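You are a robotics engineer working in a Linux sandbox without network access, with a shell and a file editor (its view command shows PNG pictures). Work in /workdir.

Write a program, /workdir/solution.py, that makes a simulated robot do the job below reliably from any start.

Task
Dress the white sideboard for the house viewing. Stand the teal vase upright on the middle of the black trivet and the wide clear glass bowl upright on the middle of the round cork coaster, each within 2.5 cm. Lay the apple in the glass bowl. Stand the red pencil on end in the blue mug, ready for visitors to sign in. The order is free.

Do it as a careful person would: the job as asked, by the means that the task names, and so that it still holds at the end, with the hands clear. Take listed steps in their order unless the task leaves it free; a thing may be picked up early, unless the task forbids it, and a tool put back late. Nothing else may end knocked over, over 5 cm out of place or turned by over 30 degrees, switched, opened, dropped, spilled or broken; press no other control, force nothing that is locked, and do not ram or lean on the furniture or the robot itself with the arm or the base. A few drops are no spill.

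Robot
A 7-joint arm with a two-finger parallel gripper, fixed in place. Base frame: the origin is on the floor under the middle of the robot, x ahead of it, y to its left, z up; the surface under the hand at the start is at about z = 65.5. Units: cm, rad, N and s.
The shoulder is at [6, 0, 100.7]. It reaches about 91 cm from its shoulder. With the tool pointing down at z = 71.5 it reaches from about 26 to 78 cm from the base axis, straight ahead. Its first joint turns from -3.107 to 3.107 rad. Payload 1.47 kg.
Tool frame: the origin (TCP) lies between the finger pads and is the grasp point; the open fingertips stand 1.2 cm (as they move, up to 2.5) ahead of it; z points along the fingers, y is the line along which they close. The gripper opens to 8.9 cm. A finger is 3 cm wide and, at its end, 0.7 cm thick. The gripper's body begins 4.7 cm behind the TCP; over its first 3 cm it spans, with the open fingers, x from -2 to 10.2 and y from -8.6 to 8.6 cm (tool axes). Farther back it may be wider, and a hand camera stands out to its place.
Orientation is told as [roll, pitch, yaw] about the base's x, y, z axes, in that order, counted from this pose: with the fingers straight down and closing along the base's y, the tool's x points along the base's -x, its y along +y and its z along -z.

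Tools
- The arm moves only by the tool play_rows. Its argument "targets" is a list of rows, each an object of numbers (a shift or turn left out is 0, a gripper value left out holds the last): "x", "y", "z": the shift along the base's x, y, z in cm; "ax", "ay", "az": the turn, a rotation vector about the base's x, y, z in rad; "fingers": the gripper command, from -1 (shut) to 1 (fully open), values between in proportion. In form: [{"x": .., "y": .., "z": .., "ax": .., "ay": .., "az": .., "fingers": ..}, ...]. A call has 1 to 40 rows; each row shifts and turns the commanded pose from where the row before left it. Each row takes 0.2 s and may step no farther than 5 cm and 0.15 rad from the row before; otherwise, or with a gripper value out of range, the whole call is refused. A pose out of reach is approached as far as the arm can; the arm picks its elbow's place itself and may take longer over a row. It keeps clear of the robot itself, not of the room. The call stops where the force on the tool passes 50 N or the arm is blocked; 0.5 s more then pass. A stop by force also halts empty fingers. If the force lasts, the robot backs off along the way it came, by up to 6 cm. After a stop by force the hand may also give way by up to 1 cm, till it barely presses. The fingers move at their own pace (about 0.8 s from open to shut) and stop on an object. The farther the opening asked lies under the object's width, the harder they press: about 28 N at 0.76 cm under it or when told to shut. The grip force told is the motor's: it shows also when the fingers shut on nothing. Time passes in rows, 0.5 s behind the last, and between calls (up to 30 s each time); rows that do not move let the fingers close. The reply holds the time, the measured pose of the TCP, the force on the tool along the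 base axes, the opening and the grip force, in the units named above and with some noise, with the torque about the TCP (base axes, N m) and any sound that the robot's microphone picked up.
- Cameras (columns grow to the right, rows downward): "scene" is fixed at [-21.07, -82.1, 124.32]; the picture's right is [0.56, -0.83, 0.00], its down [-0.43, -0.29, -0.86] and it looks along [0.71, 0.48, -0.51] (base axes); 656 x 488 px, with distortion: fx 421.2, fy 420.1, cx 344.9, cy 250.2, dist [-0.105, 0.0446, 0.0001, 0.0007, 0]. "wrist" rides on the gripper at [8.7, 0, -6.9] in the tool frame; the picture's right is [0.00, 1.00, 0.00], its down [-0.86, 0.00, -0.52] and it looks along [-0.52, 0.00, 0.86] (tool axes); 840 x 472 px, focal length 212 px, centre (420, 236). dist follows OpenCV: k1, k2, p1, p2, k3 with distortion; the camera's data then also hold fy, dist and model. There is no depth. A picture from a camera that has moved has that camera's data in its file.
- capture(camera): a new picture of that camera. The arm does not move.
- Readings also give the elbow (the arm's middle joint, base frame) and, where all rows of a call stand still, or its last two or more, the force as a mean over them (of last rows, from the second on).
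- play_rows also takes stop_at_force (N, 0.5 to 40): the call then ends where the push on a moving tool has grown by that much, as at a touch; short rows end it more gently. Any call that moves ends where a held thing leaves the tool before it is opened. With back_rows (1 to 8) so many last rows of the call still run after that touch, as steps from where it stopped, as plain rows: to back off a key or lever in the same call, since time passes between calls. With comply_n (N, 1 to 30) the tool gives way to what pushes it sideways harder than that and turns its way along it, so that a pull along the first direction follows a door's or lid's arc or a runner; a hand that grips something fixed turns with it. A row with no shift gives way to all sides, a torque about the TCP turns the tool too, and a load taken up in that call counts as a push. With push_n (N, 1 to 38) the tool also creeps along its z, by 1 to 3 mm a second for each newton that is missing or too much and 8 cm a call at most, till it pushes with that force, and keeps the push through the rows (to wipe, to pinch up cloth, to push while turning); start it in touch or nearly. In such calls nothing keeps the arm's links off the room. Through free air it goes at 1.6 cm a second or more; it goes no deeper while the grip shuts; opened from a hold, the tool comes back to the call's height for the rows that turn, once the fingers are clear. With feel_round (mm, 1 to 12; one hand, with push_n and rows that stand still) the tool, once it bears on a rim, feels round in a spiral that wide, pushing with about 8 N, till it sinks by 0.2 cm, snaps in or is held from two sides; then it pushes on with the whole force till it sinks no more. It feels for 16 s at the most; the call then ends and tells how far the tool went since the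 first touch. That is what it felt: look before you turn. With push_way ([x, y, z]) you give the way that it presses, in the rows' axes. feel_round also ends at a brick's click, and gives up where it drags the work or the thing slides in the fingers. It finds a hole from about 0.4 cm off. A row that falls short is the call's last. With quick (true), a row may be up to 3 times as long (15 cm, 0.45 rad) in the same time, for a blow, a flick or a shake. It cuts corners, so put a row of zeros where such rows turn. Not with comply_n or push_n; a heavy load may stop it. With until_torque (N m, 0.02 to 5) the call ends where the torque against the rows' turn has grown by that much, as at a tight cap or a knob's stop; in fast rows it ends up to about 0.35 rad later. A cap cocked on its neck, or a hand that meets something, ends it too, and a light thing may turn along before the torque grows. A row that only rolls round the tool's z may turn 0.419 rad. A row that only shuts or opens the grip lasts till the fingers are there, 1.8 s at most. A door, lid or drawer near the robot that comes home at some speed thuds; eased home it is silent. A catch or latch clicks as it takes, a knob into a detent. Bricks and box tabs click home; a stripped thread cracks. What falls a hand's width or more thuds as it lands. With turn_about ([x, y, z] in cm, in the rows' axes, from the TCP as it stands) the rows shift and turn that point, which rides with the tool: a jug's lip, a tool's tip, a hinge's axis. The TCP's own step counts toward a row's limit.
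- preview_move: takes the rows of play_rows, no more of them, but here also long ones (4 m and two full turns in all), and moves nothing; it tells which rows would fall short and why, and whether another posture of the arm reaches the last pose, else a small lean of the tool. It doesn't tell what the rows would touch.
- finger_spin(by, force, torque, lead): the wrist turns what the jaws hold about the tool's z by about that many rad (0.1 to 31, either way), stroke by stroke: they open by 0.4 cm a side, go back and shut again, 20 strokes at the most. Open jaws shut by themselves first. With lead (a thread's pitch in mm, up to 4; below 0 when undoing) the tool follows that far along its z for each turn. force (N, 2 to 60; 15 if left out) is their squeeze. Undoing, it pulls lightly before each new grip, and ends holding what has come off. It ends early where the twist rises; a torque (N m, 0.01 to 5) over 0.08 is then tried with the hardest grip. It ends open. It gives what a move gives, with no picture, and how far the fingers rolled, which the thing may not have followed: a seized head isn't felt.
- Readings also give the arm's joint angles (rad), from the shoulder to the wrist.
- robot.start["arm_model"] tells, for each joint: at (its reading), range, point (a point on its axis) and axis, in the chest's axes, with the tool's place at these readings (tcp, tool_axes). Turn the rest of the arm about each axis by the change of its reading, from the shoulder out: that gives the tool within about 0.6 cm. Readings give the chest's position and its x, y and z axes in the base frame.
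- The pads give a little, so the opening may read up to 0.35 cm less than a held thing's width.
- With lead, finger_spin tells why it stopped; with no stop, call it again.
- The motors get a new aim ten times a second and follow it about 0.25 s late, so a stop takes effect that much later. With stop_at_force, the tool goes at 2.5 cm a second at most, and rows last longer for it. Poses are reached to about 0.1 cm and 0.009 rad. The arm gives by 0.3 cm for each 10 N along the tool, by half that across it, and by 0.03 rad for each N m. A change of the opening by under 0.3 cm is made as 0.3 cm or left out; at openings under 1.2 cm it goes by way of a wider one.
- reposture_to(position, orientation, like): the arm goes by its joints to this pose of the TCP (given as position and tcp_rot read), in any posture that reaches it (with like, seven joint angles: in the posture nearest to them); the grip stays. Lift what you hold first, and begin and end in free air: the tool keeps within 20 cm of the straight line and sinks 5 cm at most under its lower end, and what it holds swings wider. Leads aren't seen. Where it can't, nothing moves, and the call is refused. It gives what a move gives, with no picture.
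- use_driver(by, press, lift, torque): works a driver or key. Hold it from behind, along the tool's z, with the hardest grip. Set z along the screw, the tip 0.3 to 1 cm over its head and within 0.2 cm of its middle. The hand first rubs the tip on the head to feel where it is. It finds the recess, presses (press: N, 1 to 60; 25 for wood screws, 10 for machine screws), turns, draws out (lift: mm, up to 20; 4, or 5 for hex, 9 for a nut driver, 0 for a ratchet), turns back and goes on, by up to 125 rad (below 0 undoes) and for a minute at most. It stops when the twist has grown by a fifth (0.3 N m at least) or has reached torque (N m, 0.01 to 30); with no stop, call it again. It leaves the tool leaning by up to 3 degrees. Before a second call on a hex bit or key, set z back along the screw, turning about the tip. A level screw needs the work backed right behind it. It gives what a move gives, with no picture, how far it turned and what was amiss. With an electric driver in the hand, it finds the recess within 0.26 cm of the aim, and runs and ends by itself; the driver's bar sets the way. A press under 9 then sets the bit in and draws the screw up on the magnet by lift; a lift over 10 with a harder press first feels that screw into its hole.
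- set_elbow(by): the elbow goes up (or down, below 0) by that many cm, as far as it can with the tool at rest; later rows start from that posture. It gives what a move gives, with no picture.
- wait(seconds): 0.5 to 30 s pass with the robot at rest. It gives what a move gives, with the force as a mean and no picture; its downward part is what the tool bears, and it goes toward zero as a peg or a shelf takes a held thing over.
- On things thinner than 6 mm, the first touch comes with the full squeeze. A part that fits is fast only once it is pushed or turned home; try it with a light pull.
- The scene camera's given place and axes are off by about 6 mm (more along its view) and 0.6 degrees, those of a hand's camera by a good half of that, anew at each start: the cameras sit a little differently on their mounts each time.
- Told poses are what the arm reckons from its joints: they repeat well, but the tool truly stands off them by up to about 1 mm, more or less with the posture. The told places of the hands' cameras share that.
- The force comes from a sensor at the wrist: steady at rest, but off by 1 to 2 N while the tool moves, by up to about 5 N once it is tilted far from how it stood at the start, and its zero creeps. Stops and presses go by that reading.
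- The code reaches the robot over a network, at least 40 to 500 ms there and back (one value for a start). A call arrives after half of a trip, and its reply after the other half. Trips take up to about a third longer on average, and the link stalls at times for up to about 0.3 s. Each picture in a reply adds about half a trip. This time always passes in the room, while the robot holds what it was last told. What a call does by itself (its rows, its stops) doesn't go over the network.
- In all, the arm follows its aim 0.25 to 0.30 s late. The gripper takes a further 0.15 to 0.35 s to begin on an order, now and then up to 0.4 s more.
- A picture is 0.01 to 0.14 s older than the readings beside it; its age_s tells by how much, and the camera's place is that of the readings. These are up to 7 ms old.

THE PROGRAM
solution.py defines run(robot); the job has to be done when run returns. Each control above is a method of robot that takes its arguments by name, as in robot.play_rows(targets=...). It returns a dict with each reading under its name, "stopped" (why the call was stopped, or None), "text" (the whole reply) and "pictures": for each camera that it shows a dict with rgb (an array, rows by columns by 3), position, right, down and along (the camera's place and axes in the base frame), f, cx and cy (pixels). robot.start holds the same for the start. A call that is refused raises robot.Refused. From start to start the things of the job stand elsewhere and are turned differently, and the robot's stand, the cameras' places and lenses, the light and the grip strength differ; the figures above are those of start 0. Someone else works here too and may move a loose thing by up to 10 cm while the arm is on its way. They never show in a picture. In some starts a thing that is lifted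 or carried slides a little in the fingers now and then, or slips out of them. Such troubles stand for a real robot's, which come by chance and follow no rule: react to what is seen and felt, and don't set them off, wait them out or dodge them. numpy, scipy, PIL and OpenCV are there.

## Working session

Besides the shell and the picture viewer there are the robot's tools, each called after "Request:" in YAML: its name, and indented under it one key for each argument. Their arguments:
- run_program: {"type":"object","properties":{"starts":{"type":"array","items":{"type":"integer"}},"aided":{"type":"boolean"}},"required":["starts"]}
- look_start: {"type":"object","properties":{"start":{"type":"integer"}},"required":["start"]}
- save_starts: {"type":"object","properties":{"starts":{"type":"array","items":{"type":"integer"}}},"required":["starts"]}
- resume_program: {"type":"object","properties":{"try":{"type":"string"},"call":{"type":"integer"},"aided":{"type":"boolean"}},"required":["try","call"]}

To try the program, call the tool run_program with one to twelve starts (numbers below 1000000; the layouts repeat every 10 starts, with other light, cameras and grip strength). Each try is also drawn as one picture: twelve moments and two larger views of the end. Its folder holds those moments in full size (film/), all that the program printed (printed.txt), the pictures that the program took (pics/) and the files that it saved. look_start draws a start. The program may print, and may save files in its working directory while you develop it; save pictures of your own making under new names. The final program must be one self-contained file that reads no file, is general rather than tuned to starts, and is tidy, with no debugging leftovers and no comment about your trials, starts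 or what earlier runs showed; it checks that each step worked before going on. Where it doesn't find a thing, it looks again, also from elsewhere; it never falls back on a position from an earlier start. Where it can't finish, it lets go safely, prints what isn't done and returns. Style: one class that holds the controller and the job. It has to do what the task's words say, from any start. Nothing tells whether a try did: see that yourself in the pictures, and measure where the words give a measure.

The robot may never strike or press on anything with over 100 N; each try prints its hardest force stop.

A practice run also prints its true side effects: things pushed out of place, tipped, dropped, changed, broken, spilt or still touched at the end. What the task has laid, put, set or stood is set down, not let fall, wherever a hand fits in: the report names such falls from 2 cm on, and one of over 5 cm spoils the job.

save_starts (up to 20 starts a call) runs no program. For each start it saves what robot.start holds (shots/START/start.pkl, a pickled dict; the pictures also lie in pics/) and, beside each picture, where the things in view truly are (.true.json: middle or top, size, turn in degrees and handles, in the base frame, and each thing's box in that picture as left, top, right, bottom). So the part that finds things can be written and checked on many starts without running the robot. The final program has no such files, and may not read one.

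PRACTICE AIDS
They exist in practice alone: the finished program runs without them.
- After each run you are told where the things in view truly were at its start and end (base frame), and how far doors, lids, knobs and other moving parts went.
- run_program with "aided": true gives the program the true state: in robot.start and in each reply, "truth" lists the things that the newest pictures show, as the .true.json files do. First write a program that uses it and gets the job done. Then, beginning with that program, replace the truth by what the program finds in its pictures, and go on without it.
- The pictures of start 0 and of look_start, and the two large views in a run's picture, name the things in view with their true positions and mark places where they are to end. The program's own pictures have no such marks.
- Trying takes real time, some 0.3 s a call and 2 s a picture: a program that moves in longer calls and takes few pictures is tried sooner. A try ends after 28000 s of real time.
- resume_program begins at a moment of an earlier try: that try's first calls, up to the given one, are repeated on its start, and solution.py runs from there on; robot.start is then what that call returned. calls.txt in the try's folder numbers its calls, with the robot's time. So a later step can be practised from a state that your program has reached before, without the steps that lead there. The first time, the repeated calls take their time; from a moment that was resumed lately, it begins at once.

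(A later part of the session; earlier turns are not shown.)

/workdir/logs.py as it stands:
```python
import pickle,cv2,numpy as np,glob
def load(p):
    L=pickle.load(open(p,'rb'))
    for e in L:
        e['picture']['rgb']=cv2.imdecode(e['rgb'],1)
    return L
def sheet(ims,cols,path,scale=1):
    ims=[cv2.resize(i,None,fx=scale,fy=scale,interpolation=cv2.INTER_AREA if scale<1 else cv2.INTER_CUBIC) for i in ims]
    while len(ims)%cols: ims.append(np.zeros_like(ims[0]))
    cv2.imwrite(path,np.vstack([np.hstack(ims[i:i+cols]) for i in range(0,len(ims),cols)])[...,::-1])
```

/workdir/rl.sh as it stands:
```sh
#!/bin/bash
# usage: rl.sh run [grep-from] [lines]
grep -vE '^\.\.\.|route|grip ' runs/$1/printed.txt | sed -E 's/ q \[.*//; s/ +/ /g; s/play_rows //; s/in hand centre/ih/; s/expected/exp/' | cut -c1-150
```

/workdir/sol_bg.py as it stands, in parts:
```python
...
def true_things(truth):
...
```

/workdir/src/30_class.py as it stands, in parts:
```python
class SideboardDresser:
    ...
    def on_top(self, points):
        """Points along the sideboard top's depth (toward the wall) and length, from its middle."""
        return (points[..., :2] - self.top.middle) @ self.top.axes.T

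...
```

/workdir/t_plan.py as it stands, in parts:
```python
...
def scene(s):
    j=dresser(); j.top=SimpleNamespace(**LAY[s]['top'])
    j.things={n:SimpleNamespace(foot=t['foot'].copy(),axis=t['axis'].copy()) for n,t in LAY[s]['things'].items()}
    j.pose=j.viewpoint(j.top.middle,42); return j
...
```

```bash
cd /workdir; cat src/40_see.py; cat t_plan.py t_rand.py
```

```text
    # ---- Seeing

    def view_of(self, picture):
        """A picture with its camera and the part of it that the hand leaves open."""
        tone = np.log(picture["rgb"].astype(np.float32) + 8)
        view = SimpleNamespace(
            position=picture["position"] + tool_axes(self.pose) @ self.camera_shift, focal=picture["f"],
            axes=np.array([picture["right"], picture["down"], picture["along"]]), pose=self.pose,
            centre=np.array([picture["cx"], picture["cy"]]) - 0.5, tone=tone, edges=edge_field(tone))
        fingers, body = hand_boxes(self.opening)
        solids = [from_tool(self.pose, np.array(list(product(*box)))) for box in fingers + body[:3]]
        view.open = uncovered(view, solids, 7)
        return view

    def look(self):
        return self.view_of(self.robot.capture(camera="wrist")["pictures"]["wrist"])

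    def find_camera(self, views):
        """Finds how far the camera sits off its told place, by the outline of the open fingertips."""
        edges = edge_field(np.max([view.tone for view in views], axis=0))
        lines = np.vstack([FINGER_LINES, FINGER_LINES * [1, -1, 1]])
        points = np.linspace(lines[:, 0], lines[:, 1], 6).reshape(-1, 3)
        tangents = np.tile(unit(lines[:, 1] - lines[:, 0]), (6, 1)) @ tool_axes(views[0].pose).T
        shift, steps = np.zeros(3), np.array(list(product(range(-9, 10), repeat=3)))
        for step, blur in ((0.14, 1.5), (0.02, 0.8)):
            shifts = shift + step * steps
            support = edge_support(views[0], cv2.GaussianBlur(edges, (0, 0), blur),
                                   from_tool(views[0].pose, points - shifts[:, None]), tangents).mean(axis=1)
            shift = shifts[np.argmax(support)]
        if support.max() > 0.6:
            self.camera_shift = self.camera_shift + shift
            for view in views:
                view.position = view.position + tool_axes(view.pose) @ shift

    def find_top(self, views):
        """Fits the sideboard's top: a rectangle that is paler than what lies round it."""
        across = np.arange(-130.0, 131.0)
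        grid = np.stack(np.meshgrid(across, across, [TOP_Z], indexing="ij"), axis=-1)[:, :, 0]
        maps = []
        for view in views:
            pixels = project(view, grid)
            pale = sample(cv2.GaussianBlur(view.tone[..., 2], (0, 0), 1.2), pixels)
            seen = cv2.erode(sample(view.open, pixels), np.ones((3, 3))) > 0.99
            maps.append(np.dstack([pale, seen]).astype(np.float32))
        depth, length = TOP_HALF.astype(int)
        best = -np.inf
        for bearing in np.radians(np.arange(-90, 90.1, 1.0)):
            axes = level(bearing + np.array([0, np.pi / 2]))[:, :2]
            places = (grid[130:, :, :2] @ axes + 130)[..., ::-1]
            rises = np.zeros((2,) + places.shape[:2], np.float32)
            for turned in (sample(both, places) for both in maps):
                rises += np.tanh(np.array(np.gradient(turned[..., 0])) / 0.06) * (turned[..., 1] > 0.99)
            long_side = cv2.boxFilter(rises[0], -1, (2 * length + 1, 1), normalize=False)
            short_side = cv2.boxFilter(rises[1], -1, (1, 2 * depth + 1), normalize=False)
            score = (np.roll(long_side, depth, 0) - np.roll(long_side, -depth, 0)
                     + np.roll(short_side, length, 1) - np.roll(short_side, -length, 1))[35:90, 70:190]
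            if score.max() > best:
                best, middle = score.max(), np.add(np.unravel_index(score.argmax(), score.shape), (35, -60))
                self.top = SimpleNamespace(middle=middle @ axes, axes=axes)

    def top_grid(self, step, margin=0.0):
        """Points spread over the sideboard's top and a margin round it."""
        places = np.array(list(product(*(np.arange(-half, half + 0.01, step) for half in TOP_HALF + margin))))
        return np.c_[self.top.middle + places @ self.top.axes, np.full(len(places), TOP_Z)]

    def find_white(self, views):
        """Takes the colour of the top as the white that other colours are told against."""
        tones = []
        for view in views:
            pixels = project(view, self.top_grid(2.0, -2.0)[None])
            tones.append(sample(view.tone, pixels)[sample(view.open, pixels) > 0.99])
        self.white = np.median(np.vstack(tones), axis=0)

    def sight_of(self, name, view):
        """What a view holds for finding a thing: its colour, the edges, and where nothing else hides it."""
        others = [rings(other, thing) for other, thing in self.things.items() if other != name and other in OPAQUE]
        colour = likeness(name, cv2.GaussianBlur(view.tone, (0, 0), 0.7) - self.white)
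        return SimpleNamespace(view=view, colour=colour, clear=view.open * uncovered(view, others, 3))

    def standing(self, name, spots):
        """Feet and axes of a thing that stands at these spots, on the top or on what lies there."""
        feet = np.c_[spots[:, :2], np.full(len(spots), TOP_Z)]
        for support, (radius, rise) in SUPPORTS.items():
            if name in JOB and support != name and support in self.things:
                below = self.things[support].foot
                feet[np.linalg.norm((feet - below)[:, :2], axis=1) < radius, 2] = below[2] + rise
        return feet, np.tile(UP, (len(feet), 1))

    def lying(self, name, spots):
        """Feet and axes of a thing that lies with its middle at these spots, each with its bearing."""
        axes = level(spots[:, 2])
        middles = self.standing(name, spots)[0] + OUTLINE[name][:, 0].max() * UP
        return middles - HEIGHT[name] / 2 * axes, axes

    def refine(self, name, sights, posed, spot):
        """The best place for a thing close to a spot (x, y, bearing), and the evidence for it."""
        turns = np.arange(-2, 3) * 0.12 if posed == self.lying else [0]
        steps = np.array(list(product(range(-3, 4), range(-3, 4), turns)))
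        for step in (0.3, 0.08):
            feet, axes = posed(name, spot + step * steps)
            scores = weigh(name, sights, feet, axes, step)
            best = np.argmax(scores)
            spot = spot + step * steps[best]
        return SimpleNamespace(foot=feet[best], axis=axes[best]), scores[best]

    def fit(self, name, sights, posed, spots, step):
        """The best place for a thing among spots this far apart, and the evidence for it."""
        if not len(spots):
            return None, 0.0
        scores, found = weigh(name, sights, *posed(name, spots), step), []
        for _ in range(3):
            spot = spots[np.argmax(scores)]
            scores[np.linalg.norm((spots - spot)[:, :2], axis=1) < 2] = -np.inf
            found.append(self.refine(name, sights, posed, spot))
        return max(found, key=itemgetter(1))

    def fit_lying(self, name, sights, spots, step):
        """The best way for a thing to lie at those of the spots that have its colour."""
        middles = spots[None] + OUTLINE[name][:, 0].max() * UP
        colour = np.max([sample(sight.colour * sight.clear, project(sight.view, middles))[0] for sight in sights], 0)
        spots = [(x, y, bearing) for x, y, _ in spots[colour > 0.3] for bearing in np.arange(0, 2 * np.pi, step / 6)]
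        return self.fit(name, sights, self.lying, np.array(spots), step)

    def fit_in_mug(self, sights):
        """The best way for the pencil to lean in the mug."""
        mug = self.things["mug"].foot
        mouth = mug + HEIGHT["mug"] * UP + 3.25 * circle(64)
        for sight in sights:
            sight.clear = np.maximum(sight.clear, sight.view.open * (1 - uncovered(sight.view, [mouth], 3)))
        floor = mug + JOB["pencil"].rest * UP + np.vstack([radius * circle(16) for radius in (0.8, 2.0, 3.1)])
        feet, axes = np.repeat(floor, len(mouth), axis=0), unit(mouth - floor[:, None]).reshape(-1, 3)
        scores = np.maximum(weigh("pencil", sights, feet, axes, 0.5),
                            weigh("pencil", sights, feet + HEIGHT["pencil"] * axes, -axes, 0.5))
        return SimpleNamespace(foot=feet[np.argmax(scores)], axis=axes[np.argmax(scores)]), scores.max()

    def seek(self, name, sights, near=None):
        """A thing's likeliest place, anywhere on the top or near a point, and the evidence for it."""
        step = 0.5 if name in ("bowl", "tin", "pencil") else 1.0
        spots = self.top_grid(step)
        if near is not None:
            spots = spots[np.linalg.norm((spots - near)[:, :2], axis=1) < 13]
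        if name == "dish":
            spots = spots[self.gaps(spots + 1.5 * UP, (name,)) > 3]
        found = [] if name == "pencil" else [self.fit(name, sights, self.standing, spots, step)]
        if name == "pencil" or (name == "vase" and near is None and found[0][1] < 0.7):
            found.append(self.fit_lying(name, sights, spots, step))
        if name == "pencil" and "mug" in self.things:
            found.append(self.fit_in_mug(sights))
        return max(found, key=itemgetter(1))

    def recall(self, name, sights):
        """The best place for a thing close to where it was last known to be, and the evidence for it."""
        known = self.things[name]
        spot = np.r_[middle_of(name, known)[:2], np.arctan2(known.axis[1], known.axis[0])]
        lies = name == "pencil" or (name == "vase" and known.axis[2] < 0.7)
        return self.refine(name, sights, self.lying if lies else self.standing, spot)

    def find(self, name, views, anywhere=False):
        """Enters a thing where the views show it.  Gives "seen", "hidden" or "gone"."""
        sights, known = [self.sight_of(name, view) for view in views], self.things.get(name)
        thing, score = self.recall(name, sights) if known else (None, -np.inf)
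        if score < max(2 * PROOF[name], 0.5):
            rival, proof = self.seek(name, sights, None if anywhere else middle_of(name, known))
            if proof > max(PROOF[name], score + 0.05):
                thing, score = rival, proof
        if score < 0.7 * PROOF[name]:
            return "gone" if score < -0.1 else "hidden"
        self.things[name] = thing
        return "seen"

    def watch(self, name):
        """Looks for a thing.  Also follows the load, unless it is inside its goal, and what has been moved."""
        view = self.look()
        if self.load and self.gaps(self.things[self.load.name].foot) > 0:
            self.find_load(view)
        for other, thing in list(self.things.items()):
            if other in OPAQUE and other != name and not (self.load and other == self.load.name):
                if weigh(other, [self.sight_of(other, view)], thing.foot[None], thing.axis[None], 0.3)[0] < -0.1:
                    self.find(other, [view])
        return self.find(name, [view])

    def find_load(self, view):
        """Finds how the load has swung and slid between the pads since it was taken."""
        load, pinch = self.load, np.array([0.0, 0.0, tip_reach(self.opening) - 0.7])
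        pencil = load.name == "pencil"
        swings, slides = np.array(list(product(np.arange(-60, 61) * 0.02 if pencil else np.arange(-10, 11) * 0.04,
                                               np.arange(-20, 21) * 0.2))).T
        turns = Rotation.from_euler("y", swings[:, None])
        axes = turns.apply(load.taken.axis)
        ways = SimpleNamespace(foot=pinch + turns.apply(load.taken.foot - pinch) - slides[:, None] * axes, axis=axes)
        if pencil:
            scores = held_paint_evidence(view, likeness("pencil", view.tone - self.white), ways, pinch)
        else:
            places = in_room(view.pose, ways)
            scores = weigh(load.name, [self.sight_of(load.name, view)], places.foot, places.axis, 0.3)
        best = np.argmax(scores - (0.25 if pencil else 0.8) * np.abs(swings) - 0.05 * np.abs(slides))
        load.foot, load.axis, load.slide = ways.foot[best], ways.axis[best], slides[best]
        self.things[load.name] = in_room(self.pose, load)

from bench import *
LAY=pickle.load(open('layouts.pkl','rb'))
def scene(s):
    j=dresser(); j.top=SimpleNamespace(**LAY[s]['top'])
    j.things={n:SimpleNamespace(foot=t['foot'].copy(),axis=t['axis'].copy()) for n,t in LAY[s]['things'].items()}
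    j.pose=j.viewpoint(j.top.middle,42); return j
def plan(j,n,verbose=False):
    t=time.time(); j.opening=JOB[n].opening; g=j.best_grasp(n)
    if g is None: return 'nograsp'
    if j.route(moved(g,HOVER)) is None: return 'noroute0'
    P,c,loads=j.grasps(n); k=np.argmin(apart(P,g)); eff=j.effort(g[None],JOB[n].opening,(n,))[0]
    j.pose=moved(g,up=CARRY); j.load=loads[k]; j.opening=np.mean(JOB[n].held)
    over,down=j.aim(); r=j.route(over)
    if verbose: print(' ',n,g[3:],'eff %.1f'%eff,'->',down[3:],'eff %.1f'%j.effort(down[None],JOB[n].release,(n,) if n=='pencil' else (n,JOB[n].goal))[0],None if r is None else 'lift %.0f'%(r[-3:,2].max()-g[2]),'%.1fs'%(time.time()-t))
    j.things[n]=in_room(down,j.load); j.load=None; j.pose=moved(down,HOVER)
    if n=='apple': j.things[n]=SimpleNamespace(foot=j.things['bowl'].foot+0.7*UP,axis=UP)
    return 'ok' if r is not None else 'noroute'
if __name__=='__main__':
  for s in range(10):
    j=scene(s); print('---',s)
    for n in JOB:
        r=plan(j,n,n=='pencil')
        if r!='ok': print(n,r)
from t_plan import *
R={'tin':6.25,'vase':5.45,'trivet':9,'bowl':5.85,'coaster':5,'mug':5.0,'apple':3.65,'dish':3.6,'pencil':0.4}
BOX={'vase':(8,19,-45,-18),'trivet':(-16,-2,-37,-13),'bowl':(-18,18,11,54),'coaster':(-3,20,12,42),'apple':(-19,-3,4,48),'pencil':(-20,-7,-26,26),'mug':(9,21,-23,-1),'tin':(-7,8,-6,12),'dish':(-18,-4,-54,-36)}
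def pts(n,t): return t.foot+np.linspace(0,17.2,18)[:,None]*t.axis if n=='pencil' else t.foot[None]
def fits(j,n,t,gap,reach=(30,84)):
    if not reach[0]<np.linalg.norm(mid(n,t)[:2])<reach[1] or j.inset(pts(n,t)).min()<min(R[n],4)+0.5: return False
    return all(np.linalg.norm(pts(n,t)[:,None,:2]-pts(k,o)[None,:,:2],axis=-1).min()-R[n]-R[k]>gap for k,o in j.things.items() if k!=n)
def make(n,xy,rng):
    if n!='pencil': return SimpleNamespace(foot=np.r_[xy,65.5],axis=UP)
    a=level(np.array(rng.uniform(0,6.3))); return SimpleNamespace(foot=np.r_[xy,65.9]-8.6*a,axis=a)
def rand(seed,move):
    rng=np.random.default_rng(seed)
    while True:
        j=dresser(); b=np.radians(rng.choice([-45,0,0,45])); ax=level(b+np.array([0,np.pi/2]))[:,:2]
        j.top=SimpleNamespace(middle=-np.array([rng.uniform(-59,-48),rng.uniform(-20,8)])@ax,axes=ax)
        for n in R:
            for _ in range(100):
                x=BOX[n]; t=make(n,j.top.middle+np.array([rng.uniform(*x[:2]),rng.uniform(*x[2:])])@ax,rng)
                if fits(j,n,t,2.5,(31,83)): j.things[n]=t; break
            else: break
        else: break
    if move:
        for n in ('vase','bowl','apple','pencil'):
            for _ in range(100):
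                t=make(n,mid(n,j.things[n])[:2]+rng.uniform(4,10)*level(np.array(rng.uniform(0,6.3)))[:2],rng)
                if fits(j,n,t,1.0,(28,88)): j.things[n]=t; break
    j.pose=j.viewpoint(j.top.middle,42); return j
if __name__=='__main__':
    move=int(sys.argv[3])
    for s in range(int(sys.argv[1]),int(sys.argv[2])):
        j=rand(s,move); out={}
        for rnd in range(2):
            for n in JOB:
                if out.get(n)!='ok' and (n!='apple' or out['bowl']=='ok'): out[n]=plan(j,n)
        print(s,{k:v for k,v in out.items() if v!='ok'},flush=True)
```

```bash
cd /workdir; cat bench.py | head -40; cat > t_far.py <<'E'
from t_plan import *
j=scene(5)
print(j.arm.points, j.arm.tcp, j.arm.limits)
for s in range(10):
    j=scene(s)
    print(s, {n: (round(float(np.linalg.norm(t.foot[:2]-[6,0])),1)) for n,t in j.things.items()}, j.on_top(j.things['bowl'].foot).round(1))
E
python3 t_far.py
```

```text
"""offline replay helpers"""
import pickle,glob,types,time,sys,os
from logs import *
exec(open(os.environ.get('SOL','solution.py')).read())
START=pickle.load(open('shots/0/start.pkl','rb'))
def runs(*pats): return sorted(sum([glob.glob(f'runs/{a}/log.pkl') for a in pats or ('006_*','007_*')],[]))
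def dresser(): return SideboardDresser(types.SimpleNamespace(start=START))
def view(j,e):
    j.pose,j.opening=e['pose'],e['opening']; j.load=e['load'] and SimpleNamespace(**e['load'])
    return j.view_of(e['picture'])
def truths(L):
    out=[];cur={}
    for e in L[:4]:
        for n,t in true_things(e['truth']).items(): cur.setdefault(n,t)
    for e in L:
        cur=dict(cur); cur.update(true_things(e['truth'])); out.append(cur)
    return out
def true_cam(v,x):
    T=tool_axes(v.pose); v.position=v.position+T@x[:3]; v.axes=v.axes@Rotation.from_rotvec(T@x[3:]/30).as_matrix().T; return v
mid=lambda n,t:t.foot+t.axis*HEIGHT[n]/2
def setup(L):
    j=dresser(); V=[view(j,e) for e in L[:4]]; j.find_camera(V[1:]); j.find_top(V); j.find_white(V[1:]); return j,V[1:]
def crop(v,e,n,things,half=70,size=420,cols=((0,255,0),(255,0,255))):
    c=project(v,mid(n,things[0])); x0,y0=(c-half).astype(int); S=size/(2*half)
    im=cv2.warpAffine(e['picture']['rgb'],np.array([[S,0,-S*x0+(S-1)/2],[0,S,-S*y0+(S-1)/2]]),(size,size),flags=cv2.INTER_CUBIC)
    for t,col in zip(things,cols):
        P=rings(n,t).reshape(-1,3); px=(project(v,P)-(x0,y0))*S+(S-1)/2
        if n in RIMS:
            for q in (project(v,t.foot+(RIMS[n][0]*circle(36)+HEIGHT[n]*UP)@frame_about(t.axis))-(x0,y0))*S+(S-1)/2: cv2.circle(im,tuple(q.astype(int)),1,col,-1)
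        for q in cv2.convexHull(px.astype(np.int32))[:,0]: cv2.circle(im,tuple(q),2,col,-1)
    return im
[[  6.     0.02 100.71]
 [  6.     0.02 100.71]
 [  9.44  19.87 121.99]
 [ 13.59  17.22 123.79]
 [ 39.93  -5.06 130.36]
 [ 39.93  -5.06 130.36]
 [ 45.03 -10.69 120.66]] [ 45.04 -10.68 105.68] [[-3.05 -2.02 -3.05 -0.05 -3.05 -1.66 -3.05]
 [ 3.05  2.06  3.05  3.16  3.05  3.11  3.05]]
0 {'vase': 75.1, 'trivet': 54.2, 'bowl': 82.3, 'coaster': 61.9, 'apple': 62.4, 'pencil': 40.6, 'mug': 71.9, 'tin': 54.9, 'dish': 62.2} [ 3.9 55. ]
1 {'vase': 67.6, 'trivet': 37.4, 'bowl': 59.0, 'coaster': 72.0, 'apple': 47.4, 'pencil': 24.6, 'mug': 65.6, 'tin': 44.0, 'dish': 50.2} [-7.4 50.1]
2 {'vase': 68.0, 'trivet': 49.8, 'bowl': 50.2, 'coaster': 66.5, 'apple': 44.0, 'pencil': 48.1, 'mug': 58.0, 'tin': 43.2, 'dish': 61.7} [-16.8  45.8]
3 {'vase': 70.5, 'trivet': 38.5, 'bowl': 75.5, 'coaster': 71.3, 'apple': 55.2, 'pencil': 39.8, 'mug': 68.3, 'tin': 50.3, 'dish': 56.4} [ 8.6 51.6]
4 {'vase': 69.9, 'trivet': 40.6, 'bowl': 79.1, 'coaster': 64.2, 'apple': 63.8, 'pencil': 34.0, 'mug': 73.9, 'tin': 56.1, 'dish': 51.3} [ 1.4 51.4]
5 {'vase': 72.6, 'trivet': 42.4, 'bowl': 81.2, 'apple': 49.1, 'pencil': 55.6, 'mug': 64.3, 'dish': 50.8, 'tin': 51.9, 'coaster': 63.0} [10.  38.7]
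6 {'vase': 69.5, 'trivet': 45.3, 'bowl': 71.2, 'coaster': 59.7, 'apple': 42.7, 'pencil': 29.3, 'mug': 60.6, 'dish': 54.0, 'tin': 56.9} [-6.5 37.8]
7 {'vase': 71.6, 'trivet': 39.5, 'bowl': 49.1, 'coaster': 73.9, 'apple': 57.4, 'pencil': 36.1, 'mug': 61.2, 'tin': 41.8, 'dish': 52.0} [-4.7 11.1]
8 {'vase': 71.5, 'trivet': 46.7, 'bowl': 72.9, 'coaster': 62.3, 'apple': 44.1, 'pencil': 45.0, 'mug': 63.8, 'dish': 57.1, 'tin': 49.1} [ 0.4 36.4]
9 {'vase': 68.7, 'trivet': 41.7, 'bowl': 73.2, 'coaster': 59.1, 'apple': 40.4, 'pencil': 18.0, 'mug': 62.5, 'tin': 43.0, 'dish': 58.8} [17.7 45.3]
```

```bash
cd /workdir; for r in 015_start23 015_start26 015_start29; do ./rl.sh $r | grep -E '^(pick|put|check|survey|Not)' | sed -E 's/ \| call ([0-9]+).*/@\1/; s/ -> True/+/; s/ -> False/-/; s/ -> None//' | tr '\n' ' '; echo; done; python3 events.py '0*' | tail -40; wc -l rand1.txt
```

```text
survey list@13 pick bowl+@24 put bowl+@34 check bowl+@35 pick apple+@47 put apple+@59 check apple+@60 pick pencil+@74 put pencil-@86 put_back@92 survey@105 pick vase+@116 put vase+@125 check vase+@126 pick pencil+@141 put pencil-@153 put_back@159 survey@172 pick pencil+@187 put pencil+@198 check pencil+@199 survey@211 
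survey list@14 pick bowl+@26 put bowl+@35 check bowl+@36 pick apple+@48 put apple+@61 check apple+@62 pick pencil+@75 put pencil-@77 put_back@79 survey@92 pick vase+@105 put vase+@114 check vase+@115 pick pencil+@129 put pencil+@140 check pencil+@141 survey@154 
survey list@15 pick bowl+@32 put bowl+@41 check bowl+@42 pick apple+@54 put apple+@66 check apple+@67 pick pencil+@81 put pencil-@82 put_back@84 survey@97 pick vase+@108 put vase-@109 put_back@112 survey@124 pick pencil+@137 put pencil+@148 check pencil+@149 pick vase+@161 put vase+@171 check vase+@172 survey@184 
88 rand1.txtTraceback (most recent call last):
  File "/workdir/events.py", line 7, in <module>
    T=true_things(e['truth']); ld=e['load'] and e['load']['name']
                                  ~^^^^^^^^
KeyError: 'load'
```

```bash
cd /workdir; ./rl.sh 015_start23 | awk '/pick pencil -> True/{c++} c>=1' | cut -c1-170 | head -32; echo ======; ./rl.sh 015_start26 | awk '/pick pencil -> True/{c++} c>=1' | cut -c1-170 | head -8; echo =====;  ./rl.sh 015_start29 | awk '/pick pencil -> True/{c++} c>=1' | cut -c1-170 | head -24
```

```text
pick pencil -> True | call 74 at [22.82 23.22 71.48 1.11 0. 0. ] w 0.77 F [0.3 0.1 0. ]
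 load pencil pic 22 swing 0.06 slide -0.2 err 0.3 tilt 77
 find mug pic 22 hidden score [0.01 0. ] err 0.0 
 feel [63.81 37.53 79.53 2.68 -0. -1.28] 0.4 4 -> False | call 81 at [63.86 37.46 79.67 2.68 0. -1.28] w 0.68 F [-1.1 -1.7 0.1]
 find mug pic 23 seen score [0.23 0.59] err 7.4 [70.44 37.91 70.25]
 lower [62.98 37.94 77.91 2.68 -0. -1.34] -> False | call 83
 load pencil pic 24 swing 0.06 slide -0.2 err 0.4 tilt 74
 find mug pic 24 hidden score [-0.02 0. ] err 0.0 
 load pencil pic 25 swing 0.06 slide -0.2 err 0.4 tilt 74
 find mug pic 25 hidden score [-0.01 0. ] err 0.0 
 load pencil pic 26 swing 0.06 slide -0.2 err 0.4 tilt 74
 find mug pic 26 hidden score [-0.02 0. ] err 0.0 
put pencil -> False | call 86 at [64.93 36.92 88.26 2.68 0. -1.28] w 0.68 F [-1.3 -1.4 0. ]
 ! 90 231.4 stopped in row 23: touch [] [22.85, 23.19, 68.25] [0.4, -0.1, 0.8] 0.65
 feel [22.83 23.2 66.13 1.11 0. 0. ] 0.15 3 -> True | call 90 at [22.85 23.19 68.25 1.11 0. 0. ] w 0.65 F [ 0.4 -0.1 0.8]
put_back -> None | call 92
 * pic 27 call 97 pencil [24.0, 25.7, 65.9] tilt 18 z [65.4, 66.4] 
survey -> None | call 105
 best_grasp vase -> [74.65 16.43 85.51 1.02 0. 0.3 ] | call 106
 find vase pic 30 seen score [1.31] err 0.2 [74.65 16.51 76. ]
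 feel [73.81 15.14 89.81 1.02 0. 0.3 ] 0.45 5 -> False | call 110 at [73.85 15.15 89.83 1.02 0. 0.3 ] w 8.01 F [0.4 0.2 0.3]
 find vase pic 31 seen score [1.47] err 0.1 [74.57 16.43 76. ]
 feel [74.43 16.19 85.51 1.02 0. 0.3 ] 0.45 5 -> False | call 112 at [74.47 16.17 85.52 1.02 -0.01 0.3 ] w 8.01 F [0.5 0.1 0.3]
 find vase pic 32 seen score [1.12] err 0.1 [74.49 16.43 76. ]
 load vase pic 33 swing 0.00 slide 0.0 err 0.2 tilt 0
pick vase -> True | call 116 at [74.5 16.08 88.83 1.02 -0.01 0.3 ] w 4.32 F [ 0.5 0.2 -3.6]
 load vase pic 34 swing 0.00 slide 0.0 err 0.2 tilt 0
 find trivet pic 34 seen score [0.55] err 0.4 [42.65 12.43 66.4 ]
 feel [42.59 12.15 88.31 1.37 -0. 0.3 ] 0.4 4 -> False | call 121 at [42.58 12.12 88.31 1.37 0. 0.31] w 4.28 F [ 0.8 0.3 -3.9]
 load vase pic 35 swing 0.00 slide 0.2 err 0.1 tilt 1
 find trivet pic 35 seen score [0.58] err 0.4 [42.65 12.43 66.4 ]
 ! 123 306.0 stopped in row 10: touch [] [42.6, 12.17, 87.54] [0.8, 0.7, -2.4] 4.28
======
pick pencil -> True | call 75 at [34.17 -0.22 71.88 -1.7 -0. 0.37] w 0.76 F [0. 0. 0.2]
 ! 77 172.5 stopped in row 5: the held thing left the tool ['heard: thud'] [37.78, -0.13, 87.8] [-0.2, -0.1, 0.3] 0.0
 glide [50.48 0.47 87.88 -1.76 -0. -0.3 ] -> False | call 77 at [37.78 -0.13 87.8 -1.72 -0. 0.22] w 0.0 F [-0.2 -0.1 0.3]
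put pencil -> False | call 77 at [37.78 -0.13 87.8 -1.72 -0. 0.22] w 0.0 F [-0.2 -0.1 0.3]
put_back -> None | call 79
 * pic 22 call 84 pencil [33.9, -4.7, 65.9] tilt 36 z [65.3, 66.4] 
 find pencil pic 24 seen score [0.33 0.37] err 1.0 [33.63 -5.62 65.9 ]
survey -> None | call 92
=====
pick pencil -> True | call 81 at [33.48 13.36 71.67 0.66 -0.01 -0.24] w 0.67 F [-0.4 -0.5 0.2]
 ! 82 170.6 stopped in row 8: the held thing left the tool [] [33.46, 13.36, 82.74] [-0.6, -0.2, 0.5] 0.0
 glide [33.48 13.36 82.67 0.66 -0.01 -0.24] -> False | call 82 at [33.46 13.36 82.74 0.66 -0.01 -0.24] w 0.0 F [-0.6 -0.2 0.5]
put pencil -> False | call 82 at [33.46 13.36 82.74 0.66 -0.01 -0.24] w 0.0 F [-0.6 -0.2 0.5]
put_back -> None | call 84
 * pic 24 call 89 pencil [33.4, 13.4, 65.9] tilt 36 z [65.3, 66.4] 
survey -> None | call 97
 best_grasp vase -> [ 56.64 -46.29 85.54 -0.22 0. 0.15] | call 98
 find vase pic 27 seen score [1.25] err 0.1 [ 56.56 -46.32 76. ]
 feel [ 55.76 -46.14 89.99 -0.22 0. 0.15] 0.45 5 -> False | call 102 at [ 55.74 -46.13 90. -0.22 0. 0.15] w 8.01 F [0. 0.1 0.2]
 find vase pic 28 seen score [1.17] err 0.0 [ 56.72 -46.32 76. ]
 feel [ 56.58 -46.29 85.54 -0.22 0. 0.15] 0.45 5 -> False | call 104 at [ 56.59 -46.19 85.45 -0.22 0. 0.15] w 8.01 F [0. 0.2 0.1]
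 find vase pic 29 seen score [0.95] err 0.1 [ 56.72 -46.4 76. ]
 load vase pic 30 swing 0.00 slide 0.0 err 0.1 tilt 0
pick vase -> True | call 108 at [ 56.64 -46.14 88.72 -0.21 0. 0.15] w 4.31 F [-0.1 0.5 -4.3]
 ! 109 222.5 stopped in row 4: touch [] [56.69, -46.17, 90.51] [-0.2, 0.1, 0.5] 4.4
 glide [ 56.64 -46.14 90.72 -0.21 0. 0.15] -> False | call 109 at [ 56.69 -46.17 90.51 -0.21 0. 0.15] w 4.4 F [-0.2 0.1 0.5]
put vase -> False | call 109 at [ 56.69 -46.17 90.51 -0.21 0. 0.15] w 4.4 F [-0.2 0.1 0.5]
 ! 110 226.2 stopped in row 15: touch [] [56.6, -46.2, 88.71] [-0.3, 0.1, 0.8] 0.0
 feel [ 56.69 -46.17 83.45 -0.21 0. 0.15] 0.15 3 -> True | call 110 at [ 56.6 -46.2 88.71 -0.21 0. 0.15] w 0.0 F [-0.3 0.1 0.8]
put_back -> None | call 112
 * pic 31 call 116 vase [56.5, -46.3, 76.0] tilt 0 z [65.5, 86.5] 
survey -> None | call 124
 best_grasp pencil -> [37.66 16.49 68.42 0.66 0. -0.24] | call 125
```

```bash
cd /workdir; ./rl.sh 015_start23 | awk '/pick pencil -> True/{c++} c>=2' | cut -c1-170 | head -40; ls runs/015_start23/pics | head -50 | tr '\n' ' '
```

```text
pick pencil -> True | call 141 at [22.73 23.17 71.43 1.09 -0. -0. ] w 0.65 F [0.3 0. 0.4]
 load pencil pic 41 swing 0.04 slide -0.2 err 0.1 tilt 78
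 find mug pic 41 hidden score [0.01 0. ] err 0.0 
 feel [63.82 37.6 79.56 2.68 -0. -1.26] 0.4 4 -> False | call 148 at [63.94 37.79 79.57 2.68 0. -1.26] w 0.65 F [-1.1 -1.4 0.3]
 find mug pic 42 seen score [0.24 0.48] err 7.5 [70.58 37.2 70.25]
 lower [62.98 38.02 77.91 2.68 -0. -1.34] -> False | call 150
 load pencil pic 43 swing 0.06 slide -0.2 err 0.2 tilt 73
 find mug pic 43 hidden score [-0.04 0. ] err 0.0 
 load pencil pic 44 swing 0.06 slide -0.2 err 0.2 tilt 73
 find mug pic 44 hidden score [-0.04 0. ] err 0.0 
 load pencil pic 45 swing 0.06 slide -0.2 err 0.2 tilt 73
 find mug pic 45 hidden score [-0.05 0. ] err 0.0 
put pencil -> False | call 153 at [64.85 37.09 88.25 2.68 0. -1.26] w 0.65 F [-0.9 -1.4 0.2]
 ! 157 397.2 stopped in row 24: touch [] [22.77, 23.24, 68.17] [0.3, 0.4, 0.9] 0.65
 feel [22.8 23.22 66.12 1.09 -0.01 0. ] 0.15 3 -> True | call 157 at [22.77 23.24 68.17 1.09 -0.01 0. ] w 0.65 F [0.3 0.4 0.9]
put_back -> None | call 159
 * pic 46 call 164 pencil [24.2, 25.6, 65.9] tilt 9 z [65.4, 66.3] 
survey -> None | call 172
 best_grasp pencil -> [22.93 23.3 68.13 1.09 0. 0. ] | call 173
 ! 177 set_elbow 448.5 ['out of reach, approached as far as the arm can: row 1'] [22.98, 23.34, 79.15] [0.1, 0.0, 0.7] 2.84
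 find pencil pic 49 seen score [0.65] err 0.3 [24.41 25.74 65.9 ]
 feel [23.09 23.22 72.63 1.09 0. 0. ] 0.45 5 -> False | call 179 at [23.11 23.2 72.66 1.09 -0. 0. ] w 2.84 F [ 0.1 -0.2 0.6]
 find pencil pic 50 seen score [0.65] err 0.3 [24.49 25.66 65.9 ]
 feel [23.19 23.12 68.83 1.1 0. 0. ] 0.45 5 -> False | call 181 at [23.25 23.07 68.8 1.1 0. 0. ] w 2.84 F [0.5 0.1 0.7]
 find pencil pic 51 seen score [0.65] err 0.2 [24.35 25.66 65.9 ]
 ! 183 459.5 stopped in row 12: touch [] [23.19, 23.08, 68.02] [0.4, 0.1, 0.8] 2.84
 feel [23.25 23.07 67.7 1.1 0. 0. ] 0.08 3 -> True | call 183 at [23.19 23.08 68.02 1.1 0. 0. ] w 2.84 F [0.4 0.1 0.8]
 load pencil pic 52 swing 0.04 slide 0.0 err 0.3 tilt 7
pick pencil -> True | call 187 at [23.18 23. 71.39 1.1 0. 0. ] w 0.71 F [0.2 0.2 0.7]
 load pencil pic 53 swing 0.04 slide -0.2 err 0.2 tilt 78
 find apple pic 53 hidden score [ 0.11 -0.12] err 0.0 
 find mug pic 53 hidden score [0. 0.03] err 0.0 
 feel [63.33 37.54 79.68 -1.51 -0. -1.36] 0.4 4 -> False | call 194 at [63.29 37.47 79.71 -1.51 0. -1.36] w 0.68 F [ 1.2 -0.1 1.9]
 find apple pic 54 gone score [-0.18 0. ] err 0.0 
 find mug pic 54 seen score [0.46 0.41] err 0.2 [62.93 37.32 70.25]
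 ! 196 498.2 stopped in row 20: touch [] [63.28, 37.56, 77.83] [1.1, 0.0, 2.6] 0.68
 feel [63.34 37.35 75.68 -1.51 -0. -1.36] 0.12 3 -> True | call 196 at [63.28 37.56 77.83 -1.51 0. -1.36] w 0.68 F [1.1 0. 2.6]
 lower [63.34 37.4 77.87 -1.51 -0. -1.36] -> True | call 196
put pencil -> True | call 198 at [63.9 26.73 80.08 -1.51 0. -1.36] w 2.99 F [ 1.1 -0.3 1.9]
 * pic 55 call 199 pencil [63.1, 39.4, 73.4] tilt 55 z [66.1, 80.6] 
000_scene.json 000_scene.png 000_wrist.json 000_wrist.png 005_wrist.json 005_wrist.png 010_wrist.json 010_wrist.png 015_wrist.json 015_wrist.png 023_wrist.json 023_wrist.png 026_wrist.json 026_wrist.png 028_wrist.json 028_wrist.png 032_wrist.json 032_wrist.png 038_wrist.json 038_wrist.png 041_wrist.json 041_wrist.png 046_wrist.json 046_wrist.png 053_wrist.json 053_wrist.png 056_wrist.json 056_wrist.png 058_wrist.json 058_wrist.png 062_wrist.json 062_wrist.png 067_wrist.json 067_wrist.png 071_wrist.json 071_wrist.png 078_wrist.json 078_wrist.png 084_wrist.json 084_wrist.png 087_wrist.json 087_wrist.png 089_wrist.json 089_wrist.png 095_wrist.json 095_wrist.png 101_wrist.json 101_wrist.png 105_wrist.json 105_wrist.png 
```

```bash
cd /workdir; cat src/20_vision.py; cat dev.py
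```

```text
def project(view, points):
    """Pixel places of points in a view; far outside it for those behind the camera."""
    local = (points - view.position) @ view.axes.T
    depth = local[..., 2:]
    return np.where(depth > 0.5, view.centre + view.focal * local[..., :2] / np.maximum(depth, 0.5), -1e4)


def sample(image, pixels):
    """The image's values at a two-dimensional array of pixel places; zero outside."""
    return cv2.remap(image, pixels.astype(np.float32), None, cv2.INTER_LINEAR)


def uncovered(view, solids, margin):
    """A mask of the pixels that stay clear of some convex solids, each given by its points."""
    covered = np.zeros(view.tone.shape[:2], np.uint8)
    for solid in solids:
        pixels = project(view, solid.reshape(-1, 3))
        pixels = pixels[pixels[:, 0] > -1e4].astype(np.int32)
        if len(pixels):
            cv2.fillConvexPoly(covered, cv2.convexHull(pixels), 1)
    return 1.0 - cv2.dilate(covered, np.ones((2 * margin + 1,) * 2, np.uint8)).astype(np.float32)


def ramp(values, zero, one):
    return np.clip((values - zero) / (one - zero), 0, 1)


def likeness(name, tone):
    """How much each pixel has a thing's colour, from its log colour against white; None if it has none."""
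    warm, cool = tone[..., 0] - tone[..., 1], tone[..., 2] - tone[..., 1]
    if name == "vase":
        return ramp(warm, -0.12, -0.28) * ramp(cool, 0.25, 0.12)
    if name == "mug":
        return ramp(cool, 0.15, 0.35)
    if name == "trivet":
        return ramp(tone[..., 1], -0.3, -0.7) * ramp(np.hypot(warm, cool), 0.22, 0.12)
    if name == "coaster":
        return ramp(warm, 0.08, 0.18) * ramp(cool, -0.15, -0.3) * ramp(warm - cool, 0.92, 0.78)
    if name == "apple":
        return ramp(warm - cool, 0.55, 0.8)
    if name == "dish":
        return ramp(warm - cool, 0.03, 0.1) * ramp(warm - cool, 0.45, 0.3) * ramp(tone[..., 1], -0.9, -0.6)
    if name == "pencil":
        return ramp(warm + cool, 0.08, 0.3)
    return None


def edge_field(tone):
    """At each pixel the doubled angle of the edge's normal, as a vector that nears 1 on any clear edge."""
    down, right = np.gradient(cv2.GaussianBlur(tone, (0, 0), 0.6), axis=(0, 1))
    power = (right ** 2 + down ** 2).sum(axis=2)
    doubled = np.dstack([(right ** 2 - down ** 2).sum(axis=2), (2 * right * down).sum(axis=2)])
    return doubled / (power + 8 * np.median(power) + 2e-4)[..., None]


def edge_support(view, edges, points, tangents):
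    """How clearly the picture has an edge at each point, running along its tangent."""
    pixels = project(view, points)
    x, y = np.moveaxis(unit(project(view, points + 0.05 * tangents) - pixels), -1, 0)
    field = sample(edges, pixels)
    return field[..., 0] * (y * y - x * x) - field[..., 1] * 2 * x * y


def line_evidence(sight, feet, axes):
    """How well the pencil's paint shows as a thin red line at each place."""
    view, along = sight.view, np.arange(-0.75, HEIGHT["pencil"] + 1, 0.5)
    painted = ((along > PAINT[:, :1]) & (along < PAINT[:, 1:])).any(axis=0)
    points = feet[:, None] + along[:, None] * axes[:, None]
    aside = unit(np.cross(points - view.position, axes[:, None]))
    beside = np.maximum(*(sample(sight.colour, project(view, points + side * aside)) for side in (-1.1, 1.1)))
    pixels = project(view, points)
    red = sample(sight.colour, pixels)
    votes = np.where(painted, red - 0.35, -0.5 * red) * (1 - beside) * sample(sight.clear, pixels)
    return votes.sum(axis=1) / painted.sum()


def held_paint_evidence(view, red, ways, pinch):
    """How well each way for the pencil to sit in the fingers explains where its paint begins and ends."""
    (column, first), (_, last) = project(view, from_tool(view.pose, pinch + [(1.2, 0, 0), (-1.6, 0, 0)])).astype(int)
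    red = cv2.blur(red, (5, 1))
    beside = red[:, [column - 28, column + 28]].max(axis=1)
    votes = (red[:, column - 5:column + 6].max(axis=1) - 0.4) * (1 - beside) / 50
    votes[first:last] = np.maximum(votes[first:last], 0)
    near_side = ways.foot + 0.4 * unit(np.cross(np.cross(ways.axis, CAMERA_PLACE - pinch), ways.axis))
    scores = []
    for paint in (PAINT, HEIGHT["pencil"] - PAINT):
        ends = near_side[:, None, None] + paint[..., None] * ways.axis[:, None, None]
        rows = np.sort(project(view, from_tool(view.pose, ends))[..., 1], axis=2)
        scores.append(np.diff(np.interp(rows, np.arange(len(votes)), np.cumsum(votes)), axis=2).sum(axis=(1, 2)))
    return np.max(scores, axis=0)


def solid_evidence(name, sight, feet, axes):
    """How well a thing's colour, rim and, in a fine search, silhouette show at each place."""
    view, frames, total = sight.view, frame_about(axes), np.zeros(len(feet))

    def edge_votes(points, tangents):
        points = feet[:, None] + points @ frames
        votes = edge_support(view, sight.edges, points, tangents @ frames) - 0.15
        return np.sum(votes * sample(sight.clear, project(view, points)), axis=1) / max(len(tangents), 24)

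    if sight.colour is not None:
        points, normals = surface(name, 1.0 if sight.fine else 3.0)
        points = feet[:, None] + points @ frames
        facing = ramp(np.sum(unit(view.position - points) * (normals @ frames), axis=-1), 0, 0.2)
        pixels = project(view, points)
        votes = (sample(sight.colour, pixels) - 0.45) * sample(sight.clear, pixels) * facing
        total += votes.sum(axis=1) / np.maximum(facing.sum(axis=1), len(normals) / 4)
    if name in RIMS:
        around = circle(72 if sight.fine else 24)
        total += edge_votes(np.vstack([radius * around + HEIGHT[name] * UP for radius in RIMS[name]]),
                            np.tile(np.cross(UP, around), (len(RIMS[name]), 1)))
    if sight.fine and HEIGHT[name] > 2:
        points, normals = surface(name, 0.6)
        rays = unit(frames[len(feet) // 2] @ (view.position - feet[len(feet) // 2]) - points)
        grazed = np.abs(np.sum(rays * normals, axis=1)) < 0.1
        if grazed.any():
            total += edge_votes(points[grazed], np.cross(rays, normals)[grazed])
    return total


def weigh(name, sights, feet, axes, step):
    """The sights' mean evidence for a thing at places this far apart: under 0 against, near 0 if it is hidden."""
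    total = np.zeros(len(feet))
    for sight in sights:
        distance = np.linalg.norm(feet + HEIGHT[name] * axes - sight.view.position, axis=1).min()
        blur = max(0.35 * step * sight.view.focal / max(distance, 8), 0.5)
        sight.edges, sight.fine = cv2.GaussianBlur(sight.view.edges, (0, 0), blur), step < 0.4
        for part in np.array_split(np.arange(len(feet)), len(feet) // 2000 + 1):
            total[part] += (line_evidence(sight, feet[part], axes[part]) if name == "pencil"
                            else solid_evidence(name, sight, feet[part], axes[part]))
    return total / len(sights)



# ======== development wrapper ========
import pickle, time
np.set_printoptions(precision=2, suppress=True, linewidth=200)
TRUE = {"teal vase": "vase", "trivet": "trivet", "glass candle bowl": "bowl", "coaster": "coaster", "apple": "apple",
        "pencil": "pencil", "mug": "mug", "candle tin": "tin", "small dish": "dish"}

def true_things(truth):
    out = {}
    for t in truth or []:
        n = TRUE.get(t["name"])
        if not n or (n in out and "top" in t): continue
        axis = UP.copy()
        if "top" in t:
            foot = np.array(t["top"]) - HEIGHT[n] * UP
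        else:
            foot = np.r_[t["centre"][:2], t["foot_top_z"][0]]
            if n == "mug":
                d = np.array(t["handles"][0]) - t["centre"]; d[2] = 0
                foot -= 1.9 * unit(d)
            if n == "pencil":
                dz = max(t["foot_top_z"][1] - t["foot_top_z"][0] - 0.8, 0) / 17.2
                axis = level(np.radians(float(t["yaw"])))
                if dz > 0.1: axis = axis * np.sqrt(max(1 - dz * dz, 0)) + dz * UP
                foot = np.array(t["centre"]) - 8.6 * axis
        out[n] = SimpleNamespace(foot=foot, axis=axis, raw=t)
    return out

class Spy:
    def __init__(s, robot):
        s.r, s.start, s.Refused, s.n, s.truth, s.last = robot, robot.start, robot.Refused, 0, robot.start.get("truth"), robot.start
    def __getattr__(s, k):
        def f(**a):
            s.n += 1
            r = getattr(s.r, k)(**a)
            if k == "capture": s.truth = r.get("truth")
            elif k != "preview_move":
                s.last = r
                snd = [l for l in r["text"].split("\n") if not l.startswith(("time_s", "position", "tcp_rot", "ft_force", "mean force", "wrist_torque", "gripper_width", "grasp_force", "joint", "elbow", "chest"))]
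                snd = [l for l in snd if l != r["stopped"]]
                if r["stopped"] or snd: print("   !", s.n, k, r["time_s"], (r["stopped"] or "").replace("the force on the tool changed by as much as was asked", "touch").split(";")[0], snd, r["position"], r["ft_force"], r["gripper_width"])
            return r
        return f

class Dev(SideboardDresser):
    def __init__(s, robot):
        s.log = []; s.seen = {}
        super().__init__(Spy(robot))
    def view_of(s, picture):
        v = super().view_of(picture)
        v.truth = true_things(s.robot.truth)
        s.log.append(dict(picture={k: x for k, x in picture.items() if k != "rgb"}, rgb=cv2.imencode(".png", picture["rgb"])[1], pose=s.pose.copy(), opening=s.opening, truth=s.robot.truth,
                          load=s.load and SimpleNamespace(**vars(s.load)), top=s.top, call=s.robot.n, things=dict(s.things)))
        for n, t in v.truth.items():
            if n in s.seen and np.linalg.norm(t.foot - s.seen[n].foot) > 0.25 and not (s.load and s.load.name == n):
                extra = ""
                if s.load and s.load.name == n:
                    extra = "in hand centre %s expected %s" % ((np.array(t.raw["centre"]) - s.pose[:3]) @ tool_axes(s.pose), s.load.foot + s.load.axis * HEIGHT[n] / 2)
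                print("   * pic", len(s.log) - 1, "call", s.robot.n, n, t.raw.get("centre", t.raw.get("top")), "tilt", t.raw.get("tilt"), "z", t.raw.get("foot_top_z"), extra)
            s.seen[n] = t
        return v
    def find(s, name, views, anywhere=False):
        s.score = []
        r = super().find(name, views, anywhere)
        t = next((v.truth[name] for v in views if name in v.truth), None)
        e = np.linalg.norm((middle_of(name, t) - middle_of(name, s.things[name]))[:2]) if t and r == "seen" else 0
        if r != "seen" or e > 0.8 or not anywhere: print("    find", name, "pic", len(s.log) - 1, r, "score", np.round(s.score, 2), "err %.1f" % e, middle_of(name, s.things[name]) if r == "seen" else "")
        return r
    def seek(s, *a):
        r = super().seek(*a); s.score.append(r[1]); return r
    def recall(s, *a):
        r = super().recall(*a); s.score.append(r[1]); return r
    def find_load(s, view):
        super().find_load(view); l = s.load
        sw = np.arcsin(np.cross(l.taken.axis, l.axis)[1])
        t = view.truth.get(l.name); e = np.linalg.norm(middle_of(l.name, s.things[l.name]) - t.raw["centre"]) if t else 0
        print("    load", l.name, "pic", len(s.log) - 1, "swing %.2f slide %.1f err %.1f" % (sw, l.slide, e), "tilt", t and t.raw.get("tilt"))

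def traced(name):
    f = getattr(Dev, name)
    def g(s, *a, **k):
        t = time.time(); r = f(s, *a, **k)
        show = lambda x: x if isinstance(x, (str, float, int, np.ndarray, bool, np.bool_, type(None))) else x.pose if hasattr(x, "pose") else x.foot if hasattr(x, "foot") else type(x).__name__
        if name == "glide" and r: return r
        if name == "route" and r is not None: print("  route", r[:-1, :3].round(0).tolist(), r[-1], "%.1fs" % (time.time() - t)); return r
        print("  " * (name not in ("pick", "put", "survey", "check", "put_back")) + name, *[show(x) for x in a], "->", show(r), "| call", s.robot.n, *(("at", s.pose, "w", s.opening, "F", s.force, "q", s.joints) if name in ("pick", "put", "feel", "glide") else ("w", s.opening) if name == "grip" else ()))
        return r
    setattr(Dev, name, g)
for _n in TRACE: traced(_n)

def run(robot):
    d = Dev(robot)
    try: d.run()
    finally:
        for e in d.log:
            for k in ("load", "top"): e[k] = e[k] and vars(e[k])
            if e["load"]: e["load"]["taken"] = vars(e["load"]["taken"])
            e["things"] = {n: vars(t) for n, t in e["things"].items()}
        print("." * 2500)
        pickle.dump(d.log, open("log.pkl", "wb"))
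```

```bash
cd /workdir; cat logs.py; cat > t7.py <<'E'
from bench import *
L=load('runs/015_start23/log.pkl')
ims=[L[i]['picture']['rgb'] for i in (22,23,42,54)]
cv2.imwrite('viz/a.png',np.vstack([np.hstack(ims[:2]),np.hstack(ims[2:])])[...,::-1])
print(true_things(L[23]['truth'])['mug'].raw)
E
python3 t7.py
```

```text
import pickle,cv2,numpy as np,glob
def load(p):
    L=pickle.load(open(p,'rb'))
    for e in L:
        e['picture']['rgb']=cv2.imdecode(e['rgb'],1)
    return L
def sheet(ims,cols,path,scale=1):
    ims=[cv2.resize(i,None,fx=scale,fy=scale,interpolation=cv2.INTER_AREA if scale<1 else cv2.INTER_CUBIC) for i in ims]
    while len(ims)%cols: ims.append(np.zeros_like(ims[0]))
    cv2.imwrite(path,np.vstack([np.hstack(ims[i:i+cols]) for i in range(0,len(ims),cols)])[...,::-1])
{'name': 'mug', 'centre': [61.3, 38.1, 70.2], 'size': [11.6, 7.8, 9.5], 'yaw': 159.0, 'tilt': 0, 'foot_top_z': [65.5, 75.0], 'handles': [[56.2, 40.0, 71.0]]}
```

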